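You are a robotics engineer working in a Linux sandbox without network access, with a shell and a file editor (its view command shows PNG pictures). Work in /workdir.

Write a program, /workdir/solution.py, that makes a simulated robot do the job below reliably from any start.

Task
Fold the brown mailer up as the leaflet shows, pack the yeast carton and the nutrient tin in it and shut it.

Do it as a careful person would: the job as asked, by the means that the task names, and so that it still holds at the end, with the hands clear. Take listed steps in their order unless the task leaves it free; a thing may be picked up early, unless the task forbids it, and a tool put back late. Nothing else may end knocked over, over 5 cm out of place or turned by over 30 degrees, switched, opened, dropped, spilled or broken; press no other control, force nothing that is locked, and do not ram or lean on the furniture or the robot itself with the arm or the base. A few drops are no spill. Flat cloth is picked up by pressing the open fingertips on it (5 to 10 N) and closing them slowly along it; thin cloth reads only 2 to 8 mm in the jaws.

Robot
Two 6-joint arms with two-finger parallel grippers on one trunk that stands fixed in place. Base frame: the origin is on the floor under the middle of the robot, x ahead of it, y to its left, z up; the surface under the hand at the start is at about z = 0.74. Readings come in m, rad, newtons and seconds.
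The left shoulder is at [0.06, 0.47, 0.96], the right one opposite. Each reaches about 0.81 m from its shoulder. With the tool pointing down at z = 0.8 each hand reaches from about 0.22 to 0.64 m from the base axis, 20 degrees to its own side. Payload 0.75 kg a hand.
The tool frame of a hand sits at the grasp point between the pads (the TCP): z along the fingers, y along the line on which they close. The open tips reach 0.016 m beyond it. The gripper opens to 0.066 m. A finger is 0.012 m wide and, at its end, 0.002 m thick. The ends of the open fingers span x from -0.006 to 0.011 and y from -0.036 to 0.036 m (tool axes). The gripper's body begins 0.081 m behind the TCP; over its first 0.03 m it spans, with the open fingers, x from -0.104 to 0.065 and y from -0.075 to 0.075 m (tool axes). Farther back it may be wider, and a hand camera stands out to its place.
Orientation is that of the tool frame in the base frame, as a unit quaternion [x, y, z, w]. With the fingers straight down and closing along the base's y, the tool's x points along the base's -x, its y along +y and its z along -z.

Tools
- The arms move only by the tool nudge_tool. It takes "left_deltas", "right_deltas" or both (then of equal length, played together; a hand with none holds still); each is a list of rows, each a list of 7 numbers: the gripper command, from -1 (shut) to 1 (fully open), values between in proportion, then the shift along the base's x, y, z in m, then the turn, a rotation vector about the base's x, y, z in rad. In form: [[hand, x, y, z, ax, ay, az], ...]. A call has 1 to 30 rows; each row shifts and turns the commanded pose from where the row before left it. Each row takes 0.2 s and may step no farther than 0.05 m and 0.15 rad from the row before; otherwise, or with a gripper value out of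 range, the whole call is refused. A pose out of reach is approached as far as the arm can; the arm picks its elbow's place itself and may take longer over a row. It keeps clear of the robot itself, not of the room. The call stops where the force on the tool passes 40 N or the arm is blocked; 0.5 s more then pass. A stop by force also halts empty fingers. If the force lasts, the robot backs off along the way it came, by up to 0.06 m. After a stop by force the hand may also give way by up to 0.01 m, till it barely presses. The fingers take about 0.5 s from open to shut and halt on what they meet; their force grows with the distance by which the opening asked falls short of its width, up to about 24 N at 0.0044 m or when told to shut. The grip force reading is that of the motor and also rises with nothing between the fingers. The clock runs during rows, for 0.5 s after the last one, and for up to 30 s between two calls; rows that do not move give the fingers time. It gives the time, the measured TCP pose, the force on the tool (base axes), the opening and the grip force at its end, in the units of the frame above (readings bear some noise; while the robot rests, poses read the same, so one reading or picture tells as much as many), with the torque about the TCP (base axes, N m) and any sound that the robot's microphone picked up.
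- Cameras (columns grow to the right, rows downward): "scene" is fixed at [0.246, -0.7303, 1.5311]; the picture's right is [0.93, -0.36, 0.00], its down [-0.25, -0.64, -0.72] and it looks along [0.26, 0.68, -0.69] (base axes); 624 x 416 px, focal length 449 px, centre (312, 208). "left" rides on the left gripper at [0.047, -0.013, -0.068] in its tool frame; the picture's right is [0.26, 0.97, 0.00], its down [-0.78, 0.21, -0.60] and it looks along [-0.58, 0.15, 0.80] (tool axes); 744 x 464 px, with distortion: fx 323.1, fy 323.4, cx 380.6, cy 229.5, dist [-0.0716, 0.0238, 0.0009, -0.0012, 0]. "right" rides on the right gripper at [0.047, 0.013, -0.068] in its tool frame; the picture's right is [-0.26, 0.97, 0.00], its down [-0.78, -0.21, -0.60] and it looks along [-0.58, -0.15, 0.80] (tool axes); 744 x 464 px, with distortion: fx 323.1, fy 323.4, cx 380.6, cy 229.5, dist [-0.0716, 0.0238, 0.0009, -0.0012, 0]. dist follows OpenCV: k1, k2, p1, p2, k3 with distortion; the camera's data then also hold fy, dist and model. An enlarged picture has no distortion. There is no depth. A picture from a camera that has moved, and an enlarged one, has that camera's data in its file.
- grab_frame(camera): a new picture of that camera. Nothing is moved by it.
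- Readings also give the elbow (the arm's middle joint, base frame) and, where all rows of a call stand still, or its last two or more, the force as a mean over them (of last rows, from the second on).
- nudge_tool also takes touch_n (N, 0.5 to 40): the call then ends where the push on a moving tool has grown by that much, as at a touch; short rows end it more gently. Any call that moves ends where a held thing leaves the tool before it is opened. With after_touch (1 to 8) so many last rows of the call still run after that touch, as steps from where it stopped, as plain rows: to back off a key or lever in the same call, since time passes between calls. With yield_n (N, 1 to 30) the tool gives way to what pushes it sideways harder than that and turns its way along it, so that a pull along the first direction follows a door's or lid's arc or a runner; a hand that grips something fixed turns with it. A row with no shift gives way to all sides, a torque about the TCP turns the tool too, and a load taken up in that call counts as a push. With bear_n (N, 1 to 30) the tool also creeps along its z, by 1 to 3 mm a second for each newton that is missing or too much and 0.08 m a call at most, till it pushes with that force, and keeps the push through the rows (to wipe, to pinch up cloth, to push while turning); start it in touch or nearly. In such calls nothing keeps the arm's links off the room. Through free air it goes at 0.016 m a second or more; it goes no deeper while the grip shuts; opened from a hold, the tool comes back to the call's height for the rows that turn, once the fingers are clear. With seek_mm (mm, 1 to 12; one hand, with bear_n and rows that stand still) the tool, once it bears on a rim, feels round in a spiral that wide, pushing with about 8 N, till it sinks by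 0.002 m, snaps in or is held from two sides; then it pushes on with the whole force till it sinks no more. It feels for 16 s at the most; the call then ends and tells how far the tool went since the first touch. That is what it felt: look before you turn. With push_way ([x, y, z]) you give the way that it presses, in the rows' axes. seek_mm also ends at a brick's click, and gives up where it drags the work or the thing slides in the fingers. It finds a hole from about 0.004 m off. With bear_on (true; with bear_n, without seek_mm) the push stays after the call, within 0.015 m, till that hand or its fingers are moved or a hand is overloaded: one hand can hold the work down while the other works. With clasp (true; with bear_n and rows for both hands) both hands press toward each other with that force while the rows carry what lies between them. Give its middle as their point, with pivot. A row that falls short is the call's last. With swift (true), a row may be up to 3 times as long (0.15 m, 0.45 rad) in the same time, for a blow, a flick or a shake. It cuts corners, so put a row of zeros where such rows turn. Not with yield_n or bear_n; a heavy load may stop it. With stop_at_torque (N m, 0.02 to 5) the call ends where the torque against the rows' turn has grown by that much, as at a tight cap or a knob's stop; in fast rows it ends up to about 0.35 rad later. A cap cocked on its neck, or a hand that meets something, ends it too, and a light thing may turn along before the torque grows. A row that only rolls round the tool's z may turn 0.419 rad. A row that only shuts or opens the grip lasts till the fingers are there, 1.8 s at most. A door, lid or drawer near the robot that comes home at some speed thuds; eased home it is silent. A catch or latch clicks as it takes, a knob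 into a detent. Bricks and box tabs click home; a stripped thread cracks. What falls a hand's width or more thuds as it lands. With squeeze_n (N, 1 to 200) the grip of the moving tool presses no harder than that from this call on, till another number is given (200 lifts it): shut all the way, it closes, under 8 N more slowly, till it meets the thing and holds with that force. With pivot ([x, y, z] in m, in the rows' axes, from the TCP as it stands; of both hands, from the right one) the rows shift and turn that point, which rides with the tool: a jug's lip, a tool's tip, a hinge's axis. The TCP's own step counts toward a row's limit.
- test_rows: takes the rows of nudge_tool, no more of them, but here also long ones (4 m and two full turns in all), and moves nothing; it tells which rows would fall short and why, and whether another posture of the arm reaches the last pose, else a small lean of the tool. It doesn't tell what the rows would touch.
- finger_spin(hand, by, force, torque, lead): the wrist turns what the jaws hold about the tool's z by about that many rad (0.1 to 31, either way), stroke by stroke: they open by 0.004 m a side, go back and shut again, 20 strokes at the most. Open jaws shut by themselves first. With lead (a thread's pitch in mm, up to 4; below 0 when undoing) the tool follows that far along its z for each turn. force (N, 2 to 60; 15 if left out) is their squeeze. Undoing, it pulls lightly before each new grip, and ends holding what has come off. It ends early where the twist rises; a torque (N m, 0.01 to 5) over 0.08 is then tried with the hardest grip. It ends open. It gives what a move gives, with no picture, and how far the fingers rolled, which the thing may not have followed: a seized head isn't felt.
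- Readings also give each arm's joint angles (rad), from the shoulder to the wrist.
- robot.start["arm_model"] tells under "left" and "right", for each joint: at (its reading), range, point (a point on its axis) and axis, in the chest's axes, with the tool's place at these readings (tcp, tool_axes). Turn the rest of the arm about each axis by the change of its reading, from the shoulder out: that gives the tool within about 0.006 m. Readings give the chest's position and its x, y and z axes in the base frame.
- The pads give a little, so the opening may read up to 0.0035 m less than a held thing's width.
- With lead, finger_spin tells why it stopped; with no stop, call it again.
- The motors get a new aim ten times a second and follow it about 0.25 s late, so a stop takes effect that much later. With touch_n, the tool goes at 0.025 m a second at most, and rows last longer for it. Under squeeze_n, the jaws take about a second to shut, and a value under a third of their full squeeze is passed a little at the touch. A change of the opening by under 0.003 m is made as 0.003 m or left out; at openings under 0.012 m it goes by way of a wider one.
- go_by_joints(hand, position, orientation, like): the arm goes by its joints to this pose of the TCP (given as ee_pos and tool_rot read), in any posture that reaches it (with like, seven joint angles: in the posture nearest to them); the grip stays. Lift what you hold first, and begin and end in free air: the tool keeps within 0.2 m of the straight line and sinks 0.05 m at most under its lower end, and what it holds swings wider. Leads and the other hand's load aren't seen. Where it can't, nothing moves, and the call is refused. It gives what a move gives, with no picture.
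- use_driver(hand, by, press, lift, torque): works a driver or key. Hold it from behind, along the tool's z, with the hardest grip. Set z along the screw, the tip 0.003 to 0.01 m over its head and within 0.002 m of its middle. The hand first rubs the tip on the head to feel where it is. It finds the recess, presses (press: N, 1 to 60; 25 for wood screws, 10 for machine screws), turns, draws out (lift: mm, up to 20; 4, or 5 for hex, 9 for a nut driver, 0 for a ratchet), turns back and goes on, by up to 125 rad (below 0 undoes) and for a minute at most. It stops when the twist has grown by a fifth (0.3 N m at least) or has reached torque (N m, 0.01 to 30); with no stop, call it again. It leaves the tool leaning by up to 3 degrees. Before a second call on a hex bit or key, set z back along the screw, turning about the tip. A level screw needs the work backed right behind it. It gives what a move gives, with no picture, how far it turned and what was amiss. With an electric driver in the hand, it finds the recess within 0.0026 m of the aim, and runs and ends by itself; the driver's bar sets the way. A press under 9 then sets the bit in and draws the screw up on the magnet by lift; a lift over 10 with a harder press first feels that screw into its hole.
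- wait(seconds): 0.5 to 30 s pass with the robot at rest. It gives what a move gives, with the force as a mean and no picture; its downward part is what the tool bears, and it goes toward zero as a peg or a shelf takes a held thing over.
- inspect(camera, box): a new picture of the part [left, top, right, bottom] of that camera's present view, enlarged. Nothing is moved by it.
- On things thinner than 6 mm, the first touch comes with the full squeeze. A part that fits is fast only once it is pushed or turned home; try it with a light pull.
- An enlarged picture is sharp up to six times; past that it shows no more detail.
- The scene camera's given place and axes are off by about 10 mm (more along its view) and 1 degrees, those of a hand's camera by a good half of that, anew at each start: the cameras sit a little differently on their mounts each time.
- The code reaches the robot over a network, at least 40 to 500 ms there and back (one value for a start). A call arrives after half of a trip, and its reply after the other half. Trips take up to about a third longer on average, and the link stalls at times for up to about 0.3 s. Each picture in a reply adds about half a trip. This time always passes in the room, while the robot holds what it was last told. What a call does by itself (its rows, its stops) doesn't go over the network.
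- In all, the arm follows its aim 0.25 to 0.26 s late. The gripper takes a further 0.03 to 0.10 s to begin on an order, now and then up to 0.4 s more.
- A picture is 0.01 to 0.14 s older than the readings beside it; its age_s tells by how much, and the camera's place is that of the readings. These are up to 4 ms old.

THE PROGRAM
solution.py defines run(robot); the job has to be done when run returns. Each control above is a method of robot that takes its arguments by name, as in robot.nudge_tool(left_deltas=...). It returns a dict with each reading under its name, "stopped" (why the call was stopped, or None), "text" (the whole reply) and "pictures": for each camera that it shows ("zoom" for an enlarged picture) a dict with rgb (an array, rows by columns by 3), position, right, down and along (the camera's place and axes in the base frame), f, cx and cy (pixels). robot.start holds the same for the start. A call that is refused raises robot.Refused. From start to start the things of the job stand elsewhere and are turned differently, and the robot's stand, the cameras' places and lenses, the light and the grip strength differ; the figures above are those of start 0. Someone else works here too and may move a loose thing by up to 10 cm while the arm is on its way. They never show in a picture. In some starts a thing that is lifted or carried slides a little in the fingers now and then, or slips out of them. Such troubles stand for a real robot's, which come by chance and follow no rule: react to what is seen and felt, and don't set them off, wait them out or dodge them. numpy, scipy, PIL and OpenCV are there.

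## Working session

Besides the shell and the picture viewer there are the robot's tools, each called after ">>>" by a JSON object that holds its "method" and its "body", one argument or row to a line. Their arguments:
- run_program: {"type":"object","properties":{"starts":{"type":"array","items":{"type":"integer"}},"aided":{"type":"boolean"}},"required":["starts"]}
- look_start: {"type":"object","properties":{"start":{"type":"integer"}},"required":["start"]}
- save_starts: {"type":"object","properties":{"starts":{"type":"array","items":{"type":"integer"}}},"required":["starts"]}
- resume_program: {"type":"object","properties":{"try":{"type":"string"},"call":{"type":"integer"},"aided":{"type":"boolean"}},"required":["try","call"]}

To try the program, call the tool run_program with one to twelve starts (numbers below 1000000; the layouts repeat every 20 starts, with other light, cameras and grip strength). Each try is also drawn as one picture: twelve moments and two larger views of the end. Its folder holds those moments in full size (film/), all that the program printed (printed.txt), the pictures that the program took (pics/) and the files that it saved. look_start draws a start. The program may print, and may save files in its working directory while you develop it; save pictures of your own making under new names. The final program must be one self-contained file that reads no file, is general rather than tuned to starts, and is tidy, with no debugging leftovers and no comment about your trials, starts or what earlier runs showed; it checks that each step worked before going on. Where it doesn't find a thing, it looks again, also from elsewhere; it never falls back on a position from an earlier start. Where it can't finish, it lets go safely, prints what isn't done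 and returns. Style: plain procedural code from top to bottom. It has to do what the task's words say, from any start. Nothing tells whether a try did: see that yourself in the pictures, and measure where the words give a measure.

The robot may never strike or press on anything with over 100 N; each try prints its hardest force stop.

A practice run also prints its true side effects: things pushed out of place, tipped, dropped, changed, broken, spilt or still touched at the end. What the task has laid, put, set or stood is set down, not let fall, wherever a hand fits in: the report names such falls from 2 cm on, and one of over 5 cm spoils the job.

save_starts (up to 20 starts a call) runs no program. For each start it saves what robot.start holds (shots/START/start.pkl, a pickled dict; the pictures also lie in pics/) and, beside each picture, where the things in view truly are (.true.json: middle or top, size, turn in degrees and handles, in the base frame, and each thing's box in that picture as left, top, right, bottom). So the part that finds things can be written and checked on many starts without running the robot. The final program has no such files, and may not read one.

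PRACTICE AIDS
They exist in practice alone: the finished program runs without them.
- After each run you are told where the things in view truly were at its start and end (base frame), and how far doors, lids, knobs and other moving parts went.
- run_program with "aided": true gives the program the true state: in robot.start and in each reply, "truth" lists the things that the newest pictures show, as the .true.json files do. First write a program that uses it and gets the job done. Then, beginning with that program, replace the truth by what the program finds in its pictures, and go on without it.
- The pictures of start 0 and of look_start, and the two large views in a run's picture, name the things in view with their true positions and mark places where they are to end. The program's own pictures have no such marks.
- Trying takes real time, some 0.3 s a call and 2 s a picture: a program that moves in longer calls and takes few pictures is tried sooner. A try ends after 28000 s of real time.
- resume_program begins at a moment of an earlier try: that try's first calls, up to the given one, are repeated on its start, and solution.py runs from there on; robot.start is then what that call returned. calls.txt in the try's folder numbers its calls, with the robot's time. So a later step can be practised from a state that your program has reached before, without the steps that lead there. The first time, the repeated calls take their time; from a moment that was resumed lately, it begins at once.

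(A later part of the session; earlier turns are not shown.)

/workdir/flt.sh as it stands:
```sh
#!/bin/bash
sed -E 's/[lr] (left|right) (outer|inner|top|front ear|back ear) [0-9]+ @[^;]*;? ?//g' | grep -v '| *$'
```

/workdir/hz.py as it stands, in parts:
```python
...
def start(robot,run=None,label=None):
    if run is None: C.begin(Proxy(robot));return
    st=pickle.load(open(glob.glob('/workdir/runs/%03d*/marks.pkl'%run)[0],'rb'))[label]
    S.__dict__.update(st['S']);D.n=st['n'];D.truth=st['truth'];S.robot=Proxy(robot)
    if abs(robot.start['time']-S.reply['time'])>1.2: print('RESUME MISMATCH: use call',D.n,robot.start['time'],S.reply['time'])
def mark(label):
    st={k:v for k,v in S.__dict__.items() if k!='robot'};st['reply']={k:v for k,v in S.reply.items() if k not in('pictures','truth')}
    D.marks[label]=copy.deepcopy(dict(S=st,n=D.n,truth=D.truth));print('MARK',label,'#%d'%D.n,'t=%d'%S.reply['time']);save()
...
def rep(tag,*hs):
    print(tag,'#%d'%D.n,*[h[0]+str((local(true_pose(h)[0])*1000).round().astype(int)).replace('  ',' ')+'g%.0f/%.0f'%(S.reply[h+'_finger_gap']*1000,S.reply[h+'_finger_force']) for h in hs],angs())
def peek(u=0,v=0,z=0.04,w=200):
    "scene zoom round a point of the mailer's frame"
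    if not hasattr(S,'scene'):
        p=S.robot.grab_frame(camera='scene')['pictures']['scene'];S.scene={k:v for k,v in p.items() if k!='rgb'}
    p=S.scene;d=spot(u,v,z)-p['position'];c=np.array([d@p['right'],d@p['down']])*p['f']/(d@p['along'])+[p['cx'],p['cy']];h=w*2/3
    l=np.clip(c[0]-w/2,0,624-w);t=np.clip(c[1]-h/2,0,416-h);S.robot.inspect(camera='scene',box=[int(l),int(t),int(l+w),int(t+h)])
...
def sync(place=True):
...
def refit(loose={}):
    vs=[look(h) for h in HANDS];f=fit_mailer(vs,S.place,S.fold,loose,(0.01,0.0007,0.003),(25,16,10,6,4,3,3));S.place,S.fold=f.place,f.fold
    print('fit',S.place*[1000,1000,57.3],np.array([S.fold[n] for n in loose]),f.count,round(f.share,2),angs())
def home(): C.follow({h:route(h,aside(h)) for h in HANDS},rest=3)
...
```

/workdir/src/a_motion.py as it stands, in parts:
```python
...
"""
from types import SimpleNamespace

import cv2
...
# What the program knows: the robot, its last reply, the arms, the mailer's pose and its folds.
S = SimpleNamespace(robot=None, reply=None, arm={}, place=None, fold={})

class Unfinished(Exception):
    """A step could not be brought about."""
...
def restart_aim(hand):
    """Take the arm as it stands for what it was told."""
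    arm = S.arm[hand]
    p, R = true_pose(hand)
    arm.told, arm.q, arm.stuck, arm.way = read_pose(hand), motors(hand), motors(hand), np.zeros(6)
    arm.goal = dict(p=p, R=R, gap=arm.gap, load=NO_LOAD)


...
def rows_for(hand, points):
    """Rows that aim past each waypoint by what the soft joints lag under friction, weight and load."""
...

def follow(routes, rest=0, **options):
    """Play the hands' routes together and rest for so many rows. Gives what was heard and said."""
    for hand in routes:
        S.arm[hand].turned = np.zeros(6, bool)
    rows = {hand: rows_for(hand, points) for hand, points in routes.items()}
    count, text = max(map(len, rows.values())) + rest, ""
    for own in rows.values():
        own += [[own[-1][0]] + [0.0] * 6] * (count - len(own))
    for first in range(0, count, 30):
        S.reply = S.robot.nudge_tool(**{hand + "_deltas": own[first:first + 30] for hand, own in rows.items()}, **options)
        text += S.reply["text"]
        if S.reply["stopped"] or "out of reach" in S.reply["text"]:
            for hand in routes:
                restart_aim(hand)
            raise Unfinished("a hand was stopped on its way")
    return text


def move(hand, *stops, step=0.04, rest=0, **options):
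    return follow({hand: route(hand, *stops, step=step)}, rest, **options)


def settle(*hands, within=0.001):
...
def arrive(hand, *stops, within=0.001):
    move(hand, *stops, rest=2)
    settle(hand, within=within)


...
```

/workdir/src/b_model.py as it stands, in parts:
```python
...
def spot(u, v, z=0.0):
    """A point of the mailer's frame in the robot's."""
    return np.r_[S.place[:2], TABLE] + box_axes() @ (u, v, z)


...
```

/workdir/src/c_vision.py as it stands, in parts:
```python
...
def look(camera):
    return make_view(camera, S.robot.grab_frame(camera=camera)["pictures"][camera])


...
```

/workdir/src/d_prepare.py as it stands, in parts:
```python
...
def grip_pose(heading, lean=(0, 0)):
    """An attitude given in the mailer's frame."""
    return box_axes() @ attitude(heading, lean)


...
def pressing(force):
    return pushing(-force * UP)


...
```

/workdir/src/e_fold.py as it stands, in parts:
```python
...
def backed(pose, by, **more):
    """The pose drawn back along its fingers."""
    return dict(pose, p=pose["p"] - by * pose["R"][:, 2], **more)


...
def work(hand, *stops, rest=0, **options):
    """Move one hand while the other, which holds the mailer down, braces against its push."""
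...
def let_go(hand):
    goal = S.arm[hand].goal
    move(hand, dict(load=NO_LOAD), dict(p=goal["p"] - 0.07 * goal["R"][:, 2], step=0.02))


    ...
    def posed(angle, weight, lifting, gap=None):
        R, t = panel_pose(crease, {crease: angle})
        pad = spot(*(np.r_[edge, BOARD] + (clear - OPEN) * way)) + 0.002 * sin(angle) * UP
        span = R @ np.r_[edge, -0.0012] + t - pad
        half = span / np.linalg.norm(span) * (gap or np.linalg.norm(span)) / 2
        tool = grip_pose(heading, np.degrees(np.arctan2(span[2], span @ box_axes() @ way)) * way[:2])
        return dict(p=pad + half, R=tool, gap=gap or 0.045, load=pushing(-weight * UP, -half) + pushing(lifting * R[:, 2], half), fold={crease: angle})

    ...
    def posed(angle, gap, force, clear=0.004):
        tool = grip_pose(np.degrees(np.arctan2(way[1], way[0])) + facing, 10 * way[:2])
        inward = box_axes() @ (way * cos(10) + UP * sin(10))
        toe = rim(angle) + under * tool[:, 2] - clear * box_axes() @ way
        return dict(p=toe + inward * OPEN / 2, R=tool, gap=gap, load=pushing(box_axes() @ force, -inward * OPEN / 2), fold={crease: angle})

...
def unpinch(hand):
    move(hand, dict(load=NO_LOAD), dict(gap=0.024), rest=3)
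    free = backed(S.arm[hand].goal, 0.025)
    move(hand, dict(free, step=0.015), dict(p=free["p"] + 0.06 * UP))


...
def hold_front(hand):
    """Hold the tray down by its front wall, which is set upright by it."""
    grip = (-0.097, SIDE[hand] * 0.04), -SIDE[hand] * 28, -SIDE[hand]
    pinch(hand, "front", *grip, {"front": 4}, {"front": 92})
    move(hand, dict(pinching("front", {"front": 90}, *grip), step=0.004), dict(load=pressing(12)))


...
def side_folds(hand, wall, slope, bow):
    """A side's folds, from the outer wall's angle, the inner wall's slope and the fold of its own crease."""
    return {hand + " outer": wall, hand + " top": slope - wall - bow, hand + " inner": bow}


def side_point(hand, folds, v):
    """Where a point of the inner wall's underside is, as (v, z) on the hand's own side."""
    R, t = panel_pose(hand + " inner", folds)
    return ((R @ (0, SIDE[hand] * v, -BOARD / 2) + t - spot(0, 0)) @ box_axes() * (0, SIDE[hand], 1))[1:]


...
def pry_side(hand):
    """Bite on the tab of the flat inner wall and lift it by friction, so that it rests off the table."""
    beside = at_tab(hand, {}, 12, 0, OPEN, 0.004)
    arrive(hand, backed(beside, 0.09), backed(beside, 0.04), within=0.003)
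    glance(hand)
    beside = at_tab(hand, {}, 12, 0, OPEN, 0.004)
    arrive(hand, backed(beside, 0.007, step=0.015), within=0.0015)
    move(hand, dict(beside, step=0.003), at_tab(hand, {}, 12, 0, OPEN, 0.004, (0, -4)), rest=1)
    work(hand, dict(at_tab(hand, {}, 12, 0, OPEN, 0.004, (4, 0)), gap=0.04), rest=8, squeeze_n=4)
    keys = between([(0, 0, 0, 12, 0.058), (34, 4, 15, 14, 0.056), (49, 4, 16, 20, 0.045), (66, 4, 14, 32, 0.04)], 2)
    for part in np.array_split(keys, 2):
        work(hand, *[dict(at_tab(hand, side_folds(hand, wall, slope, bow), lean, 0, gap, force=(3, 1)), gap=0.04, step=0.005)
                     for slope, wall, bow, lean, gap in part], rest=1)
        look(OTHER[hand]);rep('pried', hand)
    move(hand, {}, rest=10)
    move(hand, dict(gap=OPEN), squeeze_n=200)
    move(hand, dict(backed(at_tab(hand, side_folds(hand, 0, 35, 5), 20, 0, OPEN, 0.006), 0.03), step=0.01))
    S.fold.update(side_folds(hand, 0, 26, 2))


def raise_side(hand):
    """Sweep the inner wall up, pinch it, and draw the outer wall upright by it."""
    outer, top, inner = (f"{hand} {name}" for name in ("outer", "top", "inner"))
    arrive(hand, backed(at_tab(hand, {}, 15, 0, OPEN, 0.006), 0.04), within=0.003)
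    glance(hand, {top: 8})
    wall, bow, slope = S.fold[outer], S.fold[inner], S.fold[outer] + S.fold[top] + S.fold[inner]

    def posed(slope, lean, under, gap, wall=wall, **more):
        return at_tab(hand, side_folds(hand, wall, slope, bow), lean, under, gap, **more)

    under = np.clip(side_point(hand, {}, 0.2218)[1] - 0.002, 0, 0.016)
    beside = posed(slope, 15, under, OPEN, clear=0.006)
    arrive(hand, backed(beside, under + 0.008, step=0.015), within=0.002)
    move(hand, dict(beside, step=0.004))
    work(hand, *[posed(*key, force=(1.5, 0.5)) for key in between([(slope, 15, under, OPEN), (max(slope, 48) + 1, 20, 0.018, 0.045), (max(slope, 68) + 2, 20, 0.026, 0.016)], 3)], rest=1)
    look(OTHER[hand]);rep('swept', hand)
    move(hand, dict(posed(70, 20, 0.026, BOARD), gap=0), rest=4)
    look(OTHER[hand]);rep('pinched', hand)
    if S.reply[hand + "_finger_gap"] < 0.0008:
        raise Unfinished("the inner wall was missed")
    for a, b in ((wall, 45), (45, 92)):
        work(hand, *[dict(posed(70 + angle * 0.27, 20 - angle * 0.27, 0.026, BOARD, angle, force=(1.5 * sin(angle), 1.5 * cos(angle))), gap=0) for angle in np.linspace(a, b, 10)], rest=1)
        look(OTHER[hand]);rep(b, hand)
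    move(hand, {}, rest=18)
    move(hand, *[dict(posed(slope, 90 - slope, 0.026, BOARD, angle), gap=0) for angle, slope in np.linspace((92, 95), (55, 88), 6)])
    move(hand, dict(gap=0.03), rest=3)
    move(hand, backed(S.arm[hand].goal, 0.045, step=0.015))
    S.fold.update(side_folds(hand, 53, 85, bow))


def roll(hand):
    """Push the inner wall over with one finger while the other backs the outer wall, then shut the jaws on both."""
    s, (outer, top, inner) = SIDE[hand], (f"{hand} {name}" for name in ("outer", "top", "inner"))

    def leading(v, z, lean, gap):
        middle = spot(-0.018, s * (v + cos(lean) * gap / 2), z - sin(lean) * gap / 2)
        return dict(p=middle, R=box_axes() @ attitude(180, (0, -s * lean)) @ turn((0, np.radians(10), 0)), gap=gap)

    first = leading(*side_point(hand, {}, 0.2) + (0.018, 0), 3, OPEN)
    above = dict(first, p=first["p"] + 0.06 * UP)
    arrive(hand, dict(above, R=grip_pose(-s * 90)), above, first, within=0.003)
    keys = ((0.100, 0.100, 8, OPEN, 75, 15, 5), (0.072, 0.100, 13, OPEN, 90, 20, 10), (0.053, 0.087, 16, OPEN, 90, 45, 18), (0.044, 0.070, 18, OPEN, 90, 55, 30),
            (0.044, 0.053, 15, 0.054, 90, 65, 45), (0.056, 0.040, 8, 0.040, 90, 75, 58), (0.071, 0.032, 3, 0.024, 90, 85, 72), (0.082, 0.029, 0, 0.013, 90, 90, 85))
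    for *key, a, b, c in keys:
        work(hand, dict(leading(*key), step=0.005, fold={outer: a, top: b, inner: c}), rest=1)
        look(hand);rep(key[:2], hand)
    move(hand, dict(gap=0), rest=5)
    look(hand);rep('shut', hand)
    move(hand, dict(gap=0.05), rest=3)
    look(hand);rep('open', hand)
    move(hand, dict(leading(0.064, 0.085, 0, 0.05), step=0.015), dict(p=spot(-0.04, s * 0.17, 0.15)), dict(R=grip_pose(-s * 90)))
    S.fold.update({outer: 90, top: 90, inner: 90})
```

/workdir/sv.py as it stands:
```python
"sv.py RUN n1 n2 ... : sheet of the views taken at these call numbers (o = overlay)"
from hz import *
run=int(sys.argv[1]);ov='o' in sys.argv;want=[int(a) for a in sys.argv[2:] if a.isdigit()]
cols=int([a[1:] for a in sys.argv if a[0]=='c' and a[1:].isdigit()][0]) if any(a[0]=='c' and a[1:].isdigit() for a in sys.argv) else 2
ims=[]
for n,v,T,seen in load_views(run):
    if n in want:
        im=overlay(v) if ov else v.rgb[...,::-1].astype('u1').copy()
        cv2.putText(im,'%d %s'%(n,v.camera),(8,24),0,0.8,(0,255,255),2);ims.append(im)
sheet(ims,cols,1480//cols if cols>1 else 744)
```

```bash
cd /workdir; python3 - <<'E'
s=open('src/a_motion.py').read()
a=s.index('def follow(routes');b=s.index('def move(hand')
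s=s[:a]+'''def follow(routes, rest=0, **options):
    """Play the hands' routes together and rest for so many rows. Card that slides in the jaws is no reason to stop."""
    for hand in routes:
        S.arm[hand].turned = np.zeros(6, bool)
    rows = {hand: rows_for(hand, points) for hand, points in routes.items()}
    count = max(map(len, rows.values())) + rest
    for own in rows.values():
        own += [[own[-1][0]] + [0.0] * 6] * (count - len(own))
    for first in range(0, count, 30):
        S.reply = S.robot.nudge_tool(**{hand + "_deltas": own[first:first + 30] for hand, own in rows.items()}, **options)
        S.heard += S.reply["text"]
        if S.reply["stopped"] or "out of reach" in S.reply["text"]:
            for hand in routes:
                restart_aim(hand)
            slid = re.search(r"row (\\d+).*left the tool", S.reply["stopped"] or "")
            if not slid:
                raise Unfinished("a hand was stopped on its way")
            done = first + int(slid[1]) - 1
            return follow({hand: points[min(done, len(points) - 1):] for hand, points in routes.items()}, rest, **options)


'''+s[b:]
s=s.replace("from types import SimpleNamespace\n","import re\nfrom types import SimpleNamespace\n")
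s=s.replace("place=None, fold={})","place=None, fold={}, heard=\"\")")
open('src/a_motion.py','w').write(s)
E
cat > solution.py <<'E'
import sys,re; sys.path.insert(0,'/workdir')
from hz import *
W={'front':3,'back':5,'lid':2}
@guarded
def run(robot):
    start(robot,44,'held')
    roll('left');unpinch('right');home();sync(0);peek(0,0,0.04,160);mark('left')
E
sed -i 's/        look(hand);rep(key\[:2\], hand)/        if key[1] < 0.045: look(hand);rep(key[:2], hand)/' src/e_fold.py
```

```text
(no output)
```

>>> {"method": "resume_program", "body": {
  "try": "044_start0",
  "call": 349,
  "aided": true
}}

```text
start 0: the program ran to its end; ended at 686 s after 24 calls; force stops 0; side effects: none; picture: runs/045_start0/film.png
truly, at the start (base frame, m): brown mailer middle [0.336, 0.055, 0.741], turned -100.0 degrees; yeast carton middle [0.536, 0.36, 0.749], turned -179.0 degrees; brown mailer inside top [0.34, 0.054, 0.743], turned -100.0 degrees; nutrient tin middle [0.466, -0.263, 0.749], turned 156.0 degrees; brown mailer left outer wall middle [0.357, 0.177, 0.741], turned to 0.0 degrees (shut 90.0, open 0.0); brown mailer left front ear middle [0.267, 0.186, 0.741], turned to -0.0 degrees (shut 90.0, open 0.0); brown mailer left wall top middle [0.363, 0.21, 0.741], turned to 0.0 degrees (shut 90.0, open 0.0); brown mailer left inner wall middle [0.369, 0.243, 0.741], turned to 0.0 degrees (shut 90.0, open 0.0); brown mailer front wall middle [0.245, 0.071, 0.741], turned to 0.0 degrees (shut 90.0, open 0.0); brown mailer left back ear middle [0.445, 0.155, 0.741], turned to 0.0 degrees (shut 90.0, open 0.0); brown mailer right outer wall middle [0.314, -0.067, 0.741], turned to 0.0 degrees (shut 90.0, open 0.0); brown mailer right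 front ear middle [0.226, -0.045, 0.741], turned to -0.0 degrees (shut 90.0, open 0.0); brown mailer right wall top middle [0.309, -0.101, 0.741], turned to 0.0 degrees (shut 90.0, open 0.0); brown mailer right inner wall middle [0.303, -0.134, 0.741], turned to 0.0 degrees (shut 90.0, open 0.0); brown mailer back wall middle [0.427, 0.039, 0.741], turned to -0.0 degrees (shut 90.0, open 0.0); brown mailer right back ear middle [0.405, -0.076, 0.741], turned to 0.0 degrees (shut 90.0, open 0.0)
truly, at the end (base frame, m): brown mailer middle [0.357, 0.065, 0.741], turned -89.0 degrees; yeast carton middle [0.536, 0.36, 0.749], turned -179.0 degrees; brown mailer inside top [0.361, 0.065, 0.743], turned -89.0 degrees; nutrient tin middle [0.466, -0.263, 0.749], turned 156.0 degrees; brown mailer left wall top middle [0.354, 0.195, 0.793], turned to 54.7 degrees (shut 90.0, open 0.0); brown mailer left inner wall middle [0.355, 0.17, 0.814], turned to 36.9 degrees (shut 90.0, open 0.0); brown mailer left lid wing middle [0.428, 0.171, 0.863], turned to 0.8 degrees (shut 90.0, open 0.0); brown mailer right lid wing middle [0.433, -0.038, 0.863], turned to 0.0 degrees (shut 90.0, open 0.0); brown mailer right inner wall middle [0.362, -0.126, 0.743], turned to 0.1 degrees (shut 90.0, open 0.0); brown mailer left front ear middle [0.318, 0.156, 0.773], turned to 86.1 degrees (shut 90.0, open 0.0); brown mailer left outer wall middle [0.355, 0.177, 0.766], turned to 51.6 degrees (shut 90.0, open 0.0); brown mailer right wall top middle [0.361, -0.093, 0.742], turned to -0.0 degrees (shut 90.0, open 0.0); brown mailer right front ear middle [0.322, -0.029, 0.773], turned to 83.2 degrees (shut 90.0, open 0.0); brown mailer left back ear middle [0.395, 0.159, 0.775], turned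 to 83.9 degrees (shut 90.0, open 0.0); brown mailer right outer wall middle [0.36, -0.059, 0.742], turned to 0.7 degrees (shut 90.0, open 0.0); brown mailer right back ear middle [0.4, -0.031, 0.775], turned to 75.8 degrees (shut 90.0, open 0.0)
truly, parts that move: brown mailer left outer wall turns from 90 (shut) to 0 (open) degrees: 0 at the start, 0 to 90.4 on the way, 51.6 at the end; brown mailer left front ear turns from 90 (shut) to 0 (open) degrees: -0 at the start, -0 to 90.1 on the way, 86.1 at the end; brown mailer left wall top turns from 90 (shut) to 0 (open) degrees: 0 at the start, 0 to 94.3 on the way, 54.7 at the end; brown mailer left inner wall turns from 90 (shut) to 0 (open) degrees: 0 at the start, 0 to 68.5 on the way, 36.9 at the end; brown mailer front wall turns from 90 (shut) to 0 (open) degrees: 0 at the start, 0 to 87.8 on the way, 84.1 at the end; brown mailer left back ear turns from 90 (shut) to 0 (open) degrees: 0 at the start, 0 to 90.1 on the way, 83.9 at the end; brown mailer right outer wall turns from 90 (shut) to 0 (open) degrees: 0 at the start, 0 to 1.2 on the way, 0.7 at the end; brown mailer right front ear turns from 90 (shut) to 0 (open) degrees: -0 at the start, -0 to 87.4 on the way, 83.2 at the end
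[0.056, 0.04] #357 l[-18 75 39]g38/1 F=86 lbe=90 lfe=90 liw=32 low=90 lwt=94 rbe=75 rfe=84 @356,66,3
STOP #358 stopped in row 4 (left hand): the held thing left the tool; the commanded pose is now the measured one
[0.071, 0.032] #360 l[-18 82 33]g25/1 F=86 lbe=90 lfe=90 liw=58 low=90 lwt=94 rbe=75 rfe=84 @356,65,2
[0.082, 0.029] #362 l[-17 84 37]g18/24 F=87 lbe=89 lfe=90 liw=68 low=89 lwt=94 rbe=75 rfe=84 row=1 @357,65,2 tilt1
shut #364 l[-17 85 37]g18/24 F=87 lbe=89 lfe=90 liw=68 low=89 lwt=94 rbe=75 rfe=84 row=1 @357,65,2 tilt1
open #366 l[-17 85 37]g50/1 F=88 lbe=89 lfe=89 liw=53 low=87 lwt=84 rbe=74 rfe=83 @357,65,2
sync #371 B=80 F=84 Lid=8 lbe=84 lfe=86 liw=37 low=52 lwt=55 rbe=76 rfe=83 @357,65,1 unseen ['F', 'B', 'Lid', 'lfe']
MARK left #373 t=685
```

```bash
cd /workdir; python3 - <<'E'
s=open('src/e_fold.py').read()
s=s.replace("(0.044, 0.053, 15, 0.054, 90, 65, 45), (0.056, 0.040, 8, 0.040, 90, 75, 58), (0.071, 0.032, 3, 0.024, 90, 85, 72), (0.082, 0.029, 0, 0.013, 90, 90, 85))",
"(0.040, 0.053, 15, 0.058, 90, 83, 20), (0.045, 0.032, 8, 0.051, 90, 93, 35), (0.056, 0.020, 3, 0.039, 90, 93, 52), (0.067, 0.014, 0, 0.028, 90, 93, 68), (0.080, 0.014, 0, 0.015, 90, 90, 85))")
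s=s.replace("if key[1] < 0.045: look","if key[1] < 0.03: look")
s=s.replace("""    move(hand, dict(leading(0.064, 0.085, 0, 0.05), step=0.015), dict(p=spot(-0.04, s * 0.17, 0.15)), dict(R=grip_pose(-s * 90)))""","""    move(hand, dict(leading(0.064, 0.085, 0, 0.05), step=0.015), dict(p=spot(-0.04, s * 0.17, 0.15)), dict(R=grip_pose(-s * 90)))""")
open('src/e_fold.py','w').write(s)
E
timeout 550 python3 chk.py | ./flt.sh
```

```text
(no output)
```

>>> {"method": "resume_program", "body": {
  "try": "044_start0",
  "call": 349,
  "aided": true
}}

```text
start 0: the program ran to its end; ended at 690 s after 25 calls; force stops 0; side effects: none; picture: runs/046_start0/film.png
truly, at the start (base frame, m): brown mailer middle [0.336, 0.055, 0.741], turned -100.0 degrees; yeast carton middle [0.536, 0.36, 0.749], turned -179.0 degrees; brown mailer inside top [0.34, 0.054, 0.743], turned -100.0 degrees; nutrient tin middle [0.466, -0.263, 0.749], turned 156.0 degrees; brown mailer left outer wall middle [0.357, 0.177, 0.741], turned to 0.0 degrees (shut 90.0, open 0.0); brown mailer left front ear middle [0.267, 0.186, 0.741], turned to -0.0 degrees (shut 90.0, open 0.0); brown mailer left wall top middle [0.363, 0.21, 0.741], turned to 0.0 degrees (shut 90.0, open 0.0); brown mailer left inner wall middle [0.369, 0.243, 0.741], turned to 0.0 degrees (shut 90.0, open 0.0); brown mailer front wall middle [0.245, 0.071, 0.741], turned to 0.0 degrees (shut 90.0, open 0.0); brown mailer left back ear middle [0.445, 0.155, 0.741], turned to 0.0 degrees (shut 90.0, open 0.0); brown mailer right outer wall middle [0.314, -0.067, 0.741], turned to 0.0 degrees (shut 90.0, open 0.0); brown mailer right front ear middle [0.226, -0.045, 0.741], turned to -0.0 degrees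 (shut 90.0, open 0.0); brown mailer right wall top middle [0.309, -0.101, 0.741], turned to 0.0 degrees (shut 90.0, open 0.0); brown mailer right inner wall middle [0.303, -0.134, 0.741], turned to 0.0 degrees (shut 90.0, open 0.0); brown mailer back wall middle [0.427, 0.039, 0.741], turned to -0.0 degrees (shut 90.0, open 0.0); brown mailer right back ear middle [0.405, -0.076, 0.741], turned to 0.0 degrees (shut 90.0, open 0.0)
truly, at the end (base frame, m): brown mailer middle [0.356, 0.062, 0.741], turned -88.0 degrees; yeast carton middle [0.536, 0.36, 0.749], turned -179.0 degrees; brown mailer inside top [0.36, 0.062, 0.743], turned -88.0 degrees; nutrient tin middle [0.466, -0.263, 0.749], turned 156.0 degrees; brown mailer left lid wing middle [0.415, 0.169, 0.863], turned to 0.8 degrees (shut 90.0, open 0.0); brown mailer right lid wing middle [0.423, -0.04, 0.863], turned to 0.0 degrees (shut 90.0, open 0.0); brown mailer left wall top middle [0.353, 0.152, 0.804], turned to 69.5 degrees (shut 90.0, open 0.0); brown mailer right inner wall middle [0.364, -0.129, 0.742], turned to 0.1 degrees (shut 90.0, open 0.0); brown mailer right wall top middle [0.362, -0.096, 0.742], turned to -0.0 degrees (shut 90.0, open 0.0); brown mailer left outer wall middle [0.353, 0.155, 0.772], turned to 89.8 degrees (shut 90.0, open 0.0); brown mailer right front ear middle [0.325, -0.031, 0.772], turned to 85.1 degrees (shut 90.0, open 0.0); brown mailer left inner wall middle [0.353, 0.148, 0.775], turned to 108.9 degrees (shut 90.0, open 0.0); brown mailer left back ear middle [0.389, 0.154, 0.773], turned to 89.6 degrees (shut 90.0, open 0.0); brown mailer right outer wall middle [0.361, -0.062, 0.742], turned to 0.5 degrees (shut 90.0, open 0.0); brown mailer right back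 ear middle [0.397, -0.032, 0.773], turned to 77.6 degrees (shut 90.0, open 0.0); brown mailer tuck flap middle [0.414, 0.064, 0.949], turned to -0.0 degrees (shut 90.0, open 0.0)
truly, parts that move: brown mailer left outer wall turns from 90 (shut) to 0 (open) degrees: 0 at the start, 0 to 90.4 on the way, 89.8 at the end; brown mailer left front ear turns from 90 (shut) to 0 (open) degrees: -0 at the start, -0 to 90.1 on the way, 89.6 at the end; brown mailer left wall top turns from 90 (shut) to 0 (open) degrees: 0 at the start, 0 to 95.1 on the way, 69.5 at the end; brown mailer left inner wall turns from 90 (shut) to 0 (open) degrees: 0 at the start, 0 to 109.1 on the way, 108.9 at the end; brown mailer front wall turns from 90 (shut) to 0 (open) degrees: 0 at the start, 0 to 87.9 on the way, 87.9 at the end; brown mailer left back ear turns from 90 (shut) to 0 (open) degrees: 0 at the start, 0 to 90.1 on the way, 89.6 at the end; brown mailer right outer wall turns from 90 (shut) to 0 (open) degrees: 0 at the start, 0 to 0.7 on the way, 0.5 at the end; brown mailer right front ear turns from 90 (shut) to 0 (open) degrees: -0 at the start, -0 to 85.3 on the way, 85.1 at the end
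[0.056, 0.02] #358 l[-18 74 20]g39/0 F=86 lbe=90 lfe=90 liw=50 low=90 lwt=94 rbe=76 rfe=84 @356,65,3
[0.067, 0.014] #360 l[-18 80 15]g28/0 F=86 lbe=90 lfe=90 liw=65 low=90 lwt=95 rbe=77 rfe=85 @356,64,2
STOP #361 stopped in row 3 (left hand): the held thing left the tool; the commanded pose is now the measured one
[0.08, 0.014] #363 l[-17 85 19]g15/0 F=87 lbe=90 lfe=90 liw=109 low=90 lwt=70 rbe=76 rfe=84 @356,64,2
shut #365 l[-17 86 19]g8/24 F=88 lbe=90 lfe=90 liw=109 low=90 lwt=71 rbe=78 rfe=85 @356,62,2
open #367 l[-18 85 19]g50/0 F=88 lbe=90 lfe=90 liw=109 low=90 lwt=70 rbe=78 rfe=85 @356,62,2
sync #372 B=85 F=88 Lid=8 lbe=90 lfe=90 liw=109 low=90 lwt=70 rbe=78 rfe=85 @356,62,2 unseen ['F', 'B', 'Lid', 'lfe']
MARK left #374 t=689
```

```bash
cd /workdir; grep -n -i -E "click|sound" runs/046_start0/calls.txt runs/046_start0/printed.txt | head; sed -n 358,368p runs/046_start0/calls.txt | cut -c1-200; python3 - <<'E'
import pickle
L=pickle.load(open('/workdir/runs/046_start0/log.pkl','rb'))
for n,a,r in L:
    if n in(361,362,364): print(n,list(r.keys()),r.get('sound'),r.get('sounds'))
M=pickle.load(open('/workdir/runs/046_start0/marks.pkl','rb'))
print(M['left']['S']['reply']['text'][:900])
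import re
print(set(re.findall(r'(?im)^.*(?:click|sound).*$',M['left']['S']['heard'])))
print(M['left']['truth']['left inner wall'])
E
python3 sv.py 46 360 363 367 373
```

```text
358 664.7 s grab_frame
359 666.6 s nudge_tool
360 666.8 s grab_frame
361 669.5 s nudge_tool
362 670.6 s nudge_tool
363 670.8 s grab_frame
364 673.0 s nudge_tool
365 673.1 s grab_frame
366 674.9 s nudge_tool
367 675.1 s grab_frame
368 680.1 s nudge_tool
361 ['stopped', 'time', 'left_ee_pos', 'left_tool_rot', 'left_force', 'left_moment', 'left_finger_gap', 'left_finger_force', 'left_joint angles', 'left_elbow', 'right_ee_pos', 'right_tool_rot', 'right_force', 'right_moment', 'right_finger_gap', 'right_finger_force', 'right_joint angles', 'right_elbow', "left joints allow a turn about the tool's z of", "right joints allow a turn about the tool's z of", 'chest position', 'chest axes', 'stopped in row 3 (left hand)'] None None
362 ['stopped', 'time', 'left_ee_pos', 'left_tool_rot', 'left_force', 'left_moment', 'left_finger_gap', 'left_finger_force', 'left_joint angles', 'left_elbow', 'right_ee_pos', 'right_tool_rot', 'right_force', 'right_moment', 'right_finger_gap', 'right_finger_force', 'right_joint angles', 'right_elbow', "left joints allow a turn about the tool's z of", "right joints allow a turn about the tool's z of", 'chest position', 'chest axes'] None None
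364 ['stopped', 'time', 'left_ee_pos', 'left_tool_rot', 'left_force', 'left_mean force', 'left_moment', 'left_finger_gap', 'left_finger_force', 'left_joint angles', 'left_elbow', 'right_ee_pos', 'right_tool_rot', 'right_force', 'right_mean force', 'right_moment', 'right_finger_gap', 'right_finger_force', 'right_joint angles', 'right_elbow', "left joints allow a turn about the tool's z of", 'chest position', 'chest axes'] None None
time: 689.2
left_ee_pos: [0.2782, 0.3239, 0.9694]
left_tool_rot: [0.485, 0.875, -0.014, -0.003]
left_force: [8.3, -5.8, 1.0]
left_mean force: [8.89, -6.3, -0.18]
left_moment: [-0.13, -0.35, -0.05]
left_finger_gap: 0.066
left_finger_force: 0.2
left_joint angles: [0.569, -0.265, 0.0, 2.161, 0.03, 1.25, -0.454]
left_elbow: [0.042, 0.481, 1.2651]
right_ee_pos: [0.2838, -0.2145, 0.9676]
right_tool_rot: [-0.485, 0.874, -0.037, -0.009]
right_force: [7.8, 11.2, -1.1]
right_mean force: [7.54, 10.55, -0.57]
right_moment: [0.16, -0.26, 0.09]
right_finger_gap: 0.0637
right_finger_force: 0.1
right_joint angles: [0.888, 0.01, 0.0, 1.874, -0.065, 1.302, -0.108]
right_elbow: [0.0999, -0.421, 1.259]
left joints allow a turn about the tool's z of: [2.618, -3.491]
right joints allow a turn about the tool's z of: [3.142, -2.967]
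chest position: [-0.0003, 0.0001, 0.9598]
chest axes: [[1.0, 0.0, 0.0], [0.0, 1
set()
{'name': 'brown mailer left inner wall', 'centre': [0.353, 0.148, 0.775], 'handles': [[0.353, 0.148, 0.753]], 'moves': 'turns', 'axis': [1.0, 0.04, 0.0], 'pivot': [0.353, 0.149, 0.805], 'now': 108.9, 'shut_open': [90.0, 0.0]}
```

View /workdir/v/s1.png

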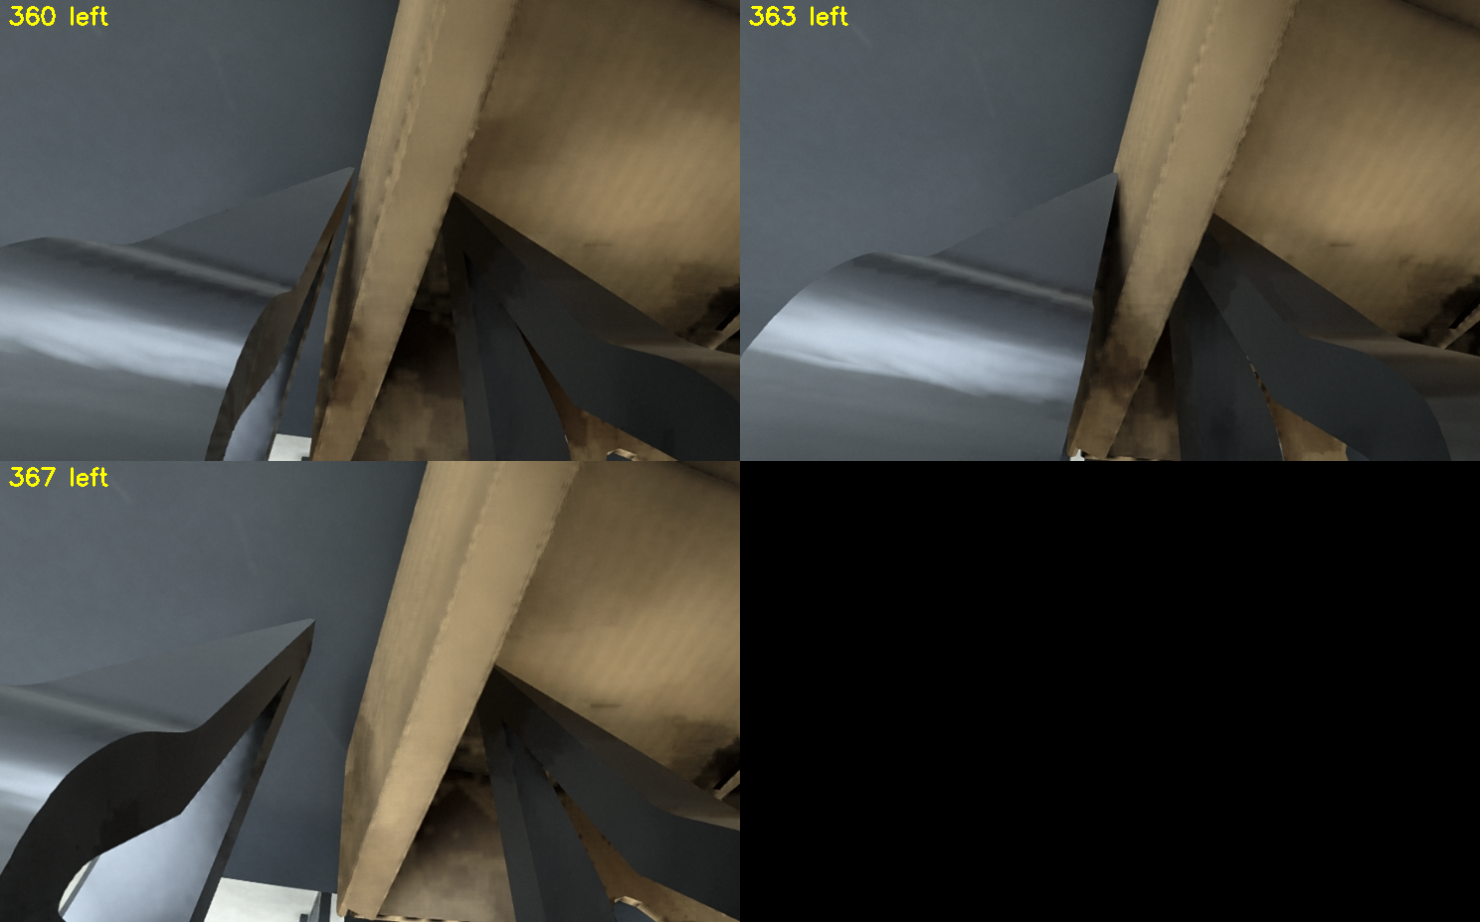

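```bash
cd /workdir; python3 - <<'E'
s=open('src/e_fold.py').read()
s=s.replace("""    move(hand, dict(gap=0), rest=5)
    look(hand);rep('shut', hand)
""","""    move(hand, dict(gap=0), rest=5)
    look(hand);rep('shut', hand)
    move(hand, dict(gap=0.016), rest=2)
    move(hand, dict(gap=0), rest=6, squeeze_n=10)
    look(hand);rep('light', hand)
    move(hand, dict(p=S.arm[hand].goal["p"] - 0.006 * UP, load=pressing(10), step=0.002), rest=2)
    look(hand);rep('stroke', hand)
    move(hand, dict(load=NO_LOAD), squeeze_n=200)
""")
s=s.replace("        if key[1] < 0.03: look(hand);rep(key[:2], hand)\n","")
open('src/e_fold.py','w').write(s)
E
cat > solution.py <<'E'
import sys,re; sys.path.insert(0,'/workdir')
from hz import *
W={'front':3,'back':5,'lid':2}
@guarded
def run(robot):
    start(robot,44,'held')
    roll('left');unpinch('right');home();sync(0);mark('left')
    if S.fold['left outer']<85: return
    refit(W)
    top=dict(p=spot(-0.01,0.089,0.067),R=grip_pose(-180,(15,0)),gap=0)
    arrive('left',dict(backed(top,0.06),R=grip_pose(-90)),backed(top,0.05),backed(top,0.008))
    for f in (5,12,20):
        move('left',dict(top,step=0.004),dict(load=pressing(f)),rest=3);look('left');rep(f,'left')
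    let_go('left');move('left',dict(R=grip_pose(-90)));home();sync(0);mark('pressed')
E
```

```text
(no output)
```

>>> {"method": "resume_program", "body": {
  "try": "044_start0",
  "call": 349,
  "aided": true
}}

```text
start 0: the program ran to its end; ended at 716 s after 38 calls; force stops 0; side effects: none; picture: runs/047_start0/film.png
truly, at the start (base frame, m): brown mailer middle [0.336, 0.055, 0.741], turned -100.0 degrees; yeast carton middle [0.536, 0.36, 0.749], turned -179.0 degrees; brown mailer inside top [0.34, 0.054, 0.743], turned -100.0 degrees; nutrient tin middle [0.466, -0.263, 0.749], turned 156.0 degrees; brown mailer left outer wall middle [0.357, 0.177, 0.741], turned to 0.0 degrees (shut 90.0, open 0.0); brown mailer left front ear middle [0.267, 0.186, 0.741], turned to -0.0 degrees (shut 90.0, open 0.0); brown mailer left wall top middle [0.363, 0.21, 0.741], turned to 0.0 degrees (shut 90.0, open 0.0); brown mailer left inner wall middle [0.369, 0.243, 0.741], turned to 0.0 degrees (shut 90.0, open 0.0); brown mailer front wall middle [0.245, 0.071, 0.741], turned to 0.0 degrees (shut 90.0, open 0.0); brown mailer left back ear middle [0.445, 0.155, 0.741], turned to 0.0 degrees (shut 90.0, open 0.0); brown mailer right outer wall middle [0.314, -0.067, 0.741], turned to 0.0 degrees (shut 90.0, open 0.0); brown mailer right front ear middle [0.226, -0.045, 0.741], turned to -0.0 degrees (shut 90.0, open 0.0); brown mailer right wall top middle [0.309, -0.101, 0.741], turned to 0.0 degrees (shut 90.0, open 0.0); brown mailer right inner wall middle [0.303, -0.134, 0.741], turned to 0.0 degrees (shut 90.0, open 0.0); brown mailer back wall middle [0.427, 0.039, 0.741], turned to -0.0 degrees (shut 90.0, open 0.0);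 brown mailer right back ear middle [0.405, -0.076, 0.741], turned to 0.0 degrees (shut 90.0, open 0.0)
truly, at the end (base frame, m): brown mailer middle [0.356, 0.067, 0.741], turned -88.0 degrees; yeast carton middle [0.536, 0.36, 0.749], turned -179.0 degrees; brown mailer inside top [0.36, 0.067, 0.743], turned -88.0 degrees; nutrient tin middle [0.466, -0.263, 0.749], turned 156.0 degrees; brown mailer left lid wing middle [0.41, 0.173, 0.863], turned to 0.8 degrees (shut 90.0, open 0.0); brown mailer left wall top middle [0.353, 0.157, 0.803], turned to 89.4 degrees (shut 90.0, open 0.0); brown mailer right lid wing middle [0.417, -0.036, 0.863], turned to 0.0 degrees (shut 90.0, open 0.0); brown mailer right inner wall middle [0.362, -0.124, 0.742], turned to 0.1 degrees (shut 90.0, open 0.0); brown mailer left outer wall middle [0.353, 0.16, 0.772], turned to 89.5 degrees (shut 90.0, open 0.0); brown mailer right wall top middle [0.361, -0.091, 0.742], turned to -0.0 degrees (shut 90.0, open 0.0); brown mailer left inner wall middle [0.353, 0.153, 0.773], turned to 89.9 degrees (shut 90.0, open 0.0); brown mailer right front ear middle [0.323, -0.027, 0.772], turned to 83.5 degrees (shut 90.0, open 0.0); brown mailer left back ear middle [0.388, 0.158, 0.772], turned to 89.5 degrees (shut 90.0, open 0.0); brown mailer right outer wall middle [0.36, -0.057, 0.742], turned to 0.1 degrees (shut 90.0, open 0.0); brown mailer tuck flap middle [0.405, 0.068, 0.948], turned to -0.0 degrees (shut 90.0, open 0.0); brown mailer right back ear middle [0.395, -0.029, 0.772], turned to 75.6 degrees (shut 90.0, open 0.0)
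truly, parts that move: brown mailer left outer wall turns from 90 (shut) to 0 (open) degrees: 0 at the start, 0 to 90.4 on the way, 89.5 at the end; brown mailer left front ear turns from 90 (shut) to 0 (open) degrees: -0 at the start, -0 to 90.1 on the way, 89.5 at the end; brown mailer left wall top turns from 90 (shut) to 0 (open) degrees: 0 at the start, 0 to 95 on the way, 89.4 at the end; brown mailer left inner wall turns from 90 (shut) to 0 (open) degrees: 0 at the start, 0 to 109.7 on the way, 89.9 at the end; brown mailer front wall turns from 90 (shut) to 0 (open) degrees: 0 at the start, 0 to 87.9 on the way, 87.9 at the end; brown mailer left back ear turns from 90 (shut) to 0 (open) degrees: 0 at the start, 0 to 90.1 on the way, 89.5 at the end; brown mailer right outer wall turns from 90 (shut) to 0 (open) degrees: 0 at the start, 0 to 0.7 on the way, 0.1 at the end; brown mailer right front ear turns from 90 (shut) to 0 (open) degrees: -0 at the start, -0 to 84.4 on the way, 83.5 at the end
shut #361 l[-17 88 16]g9/14 F=87 lbe=90 lfe=90 liw=110 low=90 lwt=70 rbe=77 rfe=84 @357,64,2
light #364 l[-17 88 16]g9/9 F=87 lbe=90 lfe=90 liw=109 low=90 lwt=71 rbe=76 rfe=84 @357,64,2
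TXT #365 heard: click, click
stroke #366 l[-17 89  8]g9/11 F=87 lbe=90 lfe=90 liw=100 low=90 lwt=81 rbe=76 rfe=84 @357,64,2
open #369 l[-19 90  5]g50/0 F=87 lbe=90 lfe=90 liw=99 low=90 lwt=81 rbe=76 rfe=84 @357,64,2
sync #374 B=87 F=88 Lid=8 lbe=90 lfe=90 liw=99 low=90 lwt=81 rbe=76 rfe=84 @356,65,2 unseen ['F', 'B', 'lfe', 'lbe']
MARK left #374 t=694
fit [359.6  67.3   1.7] [87.5 87.7  6.4] 316 0.8 lbe=90 liw=99 low=90 lwt=81 rbe=76 rfe=84 @356,65,2
5 #379 l[-10 90 64]g0/18 B=87 F=88 Lid=8 lbe=90 liw=99 low=90 lwt=81 rbe=76 rfe=84 @356,65,2
12 #381 l[-10 90 64]g0/19 B=88 F=88 Lid=8 lbe=90 liw=97 low=90 lwt=82 rbe=76 rfe=84 @356,65,2
20 #383 l[-11 90 64]g0/19 B=88 F=88 Lid=8 lbe=90 liw=90 low=90 lwt=90 rbe=76 rfe=84 @356,65,2
sync #387 B=88 F=88 Lid=8 lbe=90 lfe=90 liw=90 low=90 lwt=89 rbe=76 rfe=84 @356,67,2 unseen ['F', 'B', 'Lid', 'lfe']
MARK pressed #387 t=715
```

```bash
cd /workdir
python3 - <<'E'
s=open('src/e_fold.py').read()
a=s.index("    keys = ((0.100, 0.100, 8")
s=s[:a]+'''    keys = ((0.100, 0.100, 8, OPEN, 75, 15, 5), (0.072, 0.100, 13, OPEN, 90, 20, 10), (0.053, 0.087, 16, OPEN, 90, 45, 18), (0.044, 0.070, 18, OPEN, 90, 64, 20),
            (0.040, 0.053, 15, 0.058, 90, 83, 20), (0.045, 0.032, 8, 0.051, 90, 93, 35), (0.056, 0.020, 3, 0.039, 90, 93, 52), (0.067, 0.015, 0, 0.028, 90, 93, 68))
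    work(hand, *[dict(leading(*key), step=0.006, fold={outer: a, top: b, inner: c}) for *key, a, b, c in keys])
    move(hand, dict(leading(0.085, 0.018, 0, 0.01), gap=0.004, step=0.004, fold={top: 80, inner: 100}), rest=3)
    look(hand);rep('shut', hand)
    move(hand, dict(gap=0.016), rest=2)
    move(hand, dict(gap=0), rest=6, squeeze_n=13)
    move(hand, dict(p=S.arm[hand].goal["p"] - 0.005 * UP, load=pressing(12), step=0.002), rest=2)
    look(hand);rep('stroke', hand)
    move(hand, dict(load=NO_LOAD), squeeze_n=200)
    move(hand, dict(gap=0.04), rest=2)
    S.fold.update({outer: 90, top: 90, inner: 90})
    ridge = leading(0.089, 0.064, 0, 0)
    move(hand, dict(leading(0.069, 0.085, 0, 0.04), step=0.015), dict(gap=0), rest=2)
    arrive(hand, dict(ridge, p=ridge["p"] + 0.008 * UP), within=0.002)
    move(hand, dict(ridge, step=0.004), dict(load=pressing(20)), rest=3)
    look(hand);rep('ridge', hand)
    move(hand, dict(load=NO_LOAD), dict(p=ridge["p"] + 0.03 * UP), dict(p=spot(-0.04, s * 0.17, 0.15)), dict(R=grip_pose(-s * 90)))
'''
s=s.replace("""    for a, b in ((wall, 45), (45, 92)):
        work(hand, *[dict(posed(70 + angle * 0.27, 20 - angle * 0.27, 0.026, BOARD, angle, force=(1.5 * sin(angle), 1.5 * cos(angle))), gap=0) for angle in np.linspace(a, b, 10)], rest=1)
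        look(OTHER[hand]);rep(b, hand)
    move(hand, {}, rest=18)
    move(hand, *[dict(posed(slope, 90 - slope, 0.026, BOARD, angle), gap=0) for angle, slope in np.linspace((92, 95), (55, 88), 6)])
""","""    work(hand, *[dict(posed(70 + angle * 0.18, 20 - angle * 0.18, 0.026, BOARD, angle, force=(1.5 * sin(angle), 1.5 * cos(angle))), gap=0)
                 for angle in np.linspace(wall, 80, 18)], rest=8)
    look(OTHER[hand]);rep(80, hand)
    move(hand, *[dict(posed(slope, 90 - slope, 0.026, BOARD, angle), gap=0) for angle, slope in np.linspace((80, 84), (44, 70), 6)])
""").replace("side_folds(hand, 53, 85, bow)","side_folds(hand, 42, 66, bow)")
s=s.replace("""    look(OTHER[hand]);rep('swept', hand)
""","").replace("""        look(OTHER[hand]);rep('pried', hand)
""","")
open('src/e_fold.py','w').write(s)
E
cat > solution.py <<'E'
import sys,re; sys.path.insert(0,'/workdir')
from hz import *
W={'front':3,'back':5,'lid':2}
@guarded
def run(robot):
    start(robot,47,'pressed')
    hold_front('left');pry_side('right');raise_side('right');sync(0);mark('raised')
    if S.fold['right outer']<30: return
    roll('right');unpinch('left');home();sync(0);mark('tray')
E
timeout 550 python3 chk.py | ./flt.sh
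```

```text
hold_front left | l front 0 @90
pry_side right | r joint 183 @j4 4 48 14; l front 0 @[-62  40  37]; 
raise_side right | r joint 233 @j4 0 47 2; l front 0 @[-62  40  37]; 
roll right | r AIR right inner 2 @[ -18 -210   82]; hands 28 @l [-62  40  37]; l front 0 @[-62  40  37]; r front 10 @[-18 -90  13]
tray | l front 0 @[-62  40  37]; 
```

```bash
cd /workdir; python3 - <<'E'
s=open('src/e_fold.py').read()
s=s.replace("first = leading(*side_point(hand, {}, 0.2) + (0.018, 0), 3, OPEN)","first = leading(*side_point(hand, {}, 0.2218) + (0.018, -0.02), 3, OPEN)")
s=s.replace("""dict(posed(slope, 90 - slope, 0.026, BOARD, angle), gap=0) for""","""dict(posed(slope, 90 - slope, 0.026, BOARD, angle), gap=0) for""")
open('src/e_fold.py','w').write(s)
E
timeout 550 python3 chk.py | ./flt.sh
```

```text
hold_front left | l front 0 @90
pry_side right | r joint 183 @j4 4 48 14; l front 0 @[-62  40  37]; 
raise_side right | r joint 233 @j4 0 47 2; l front 0 @[-62  40  37]; 
roll right | hands 28 @l [-62  40  37]; l front 0 @[-62  40  37]; r front 10 @[-18 -90  13]
tray | l front 0 @[-62  40  37]; 
```

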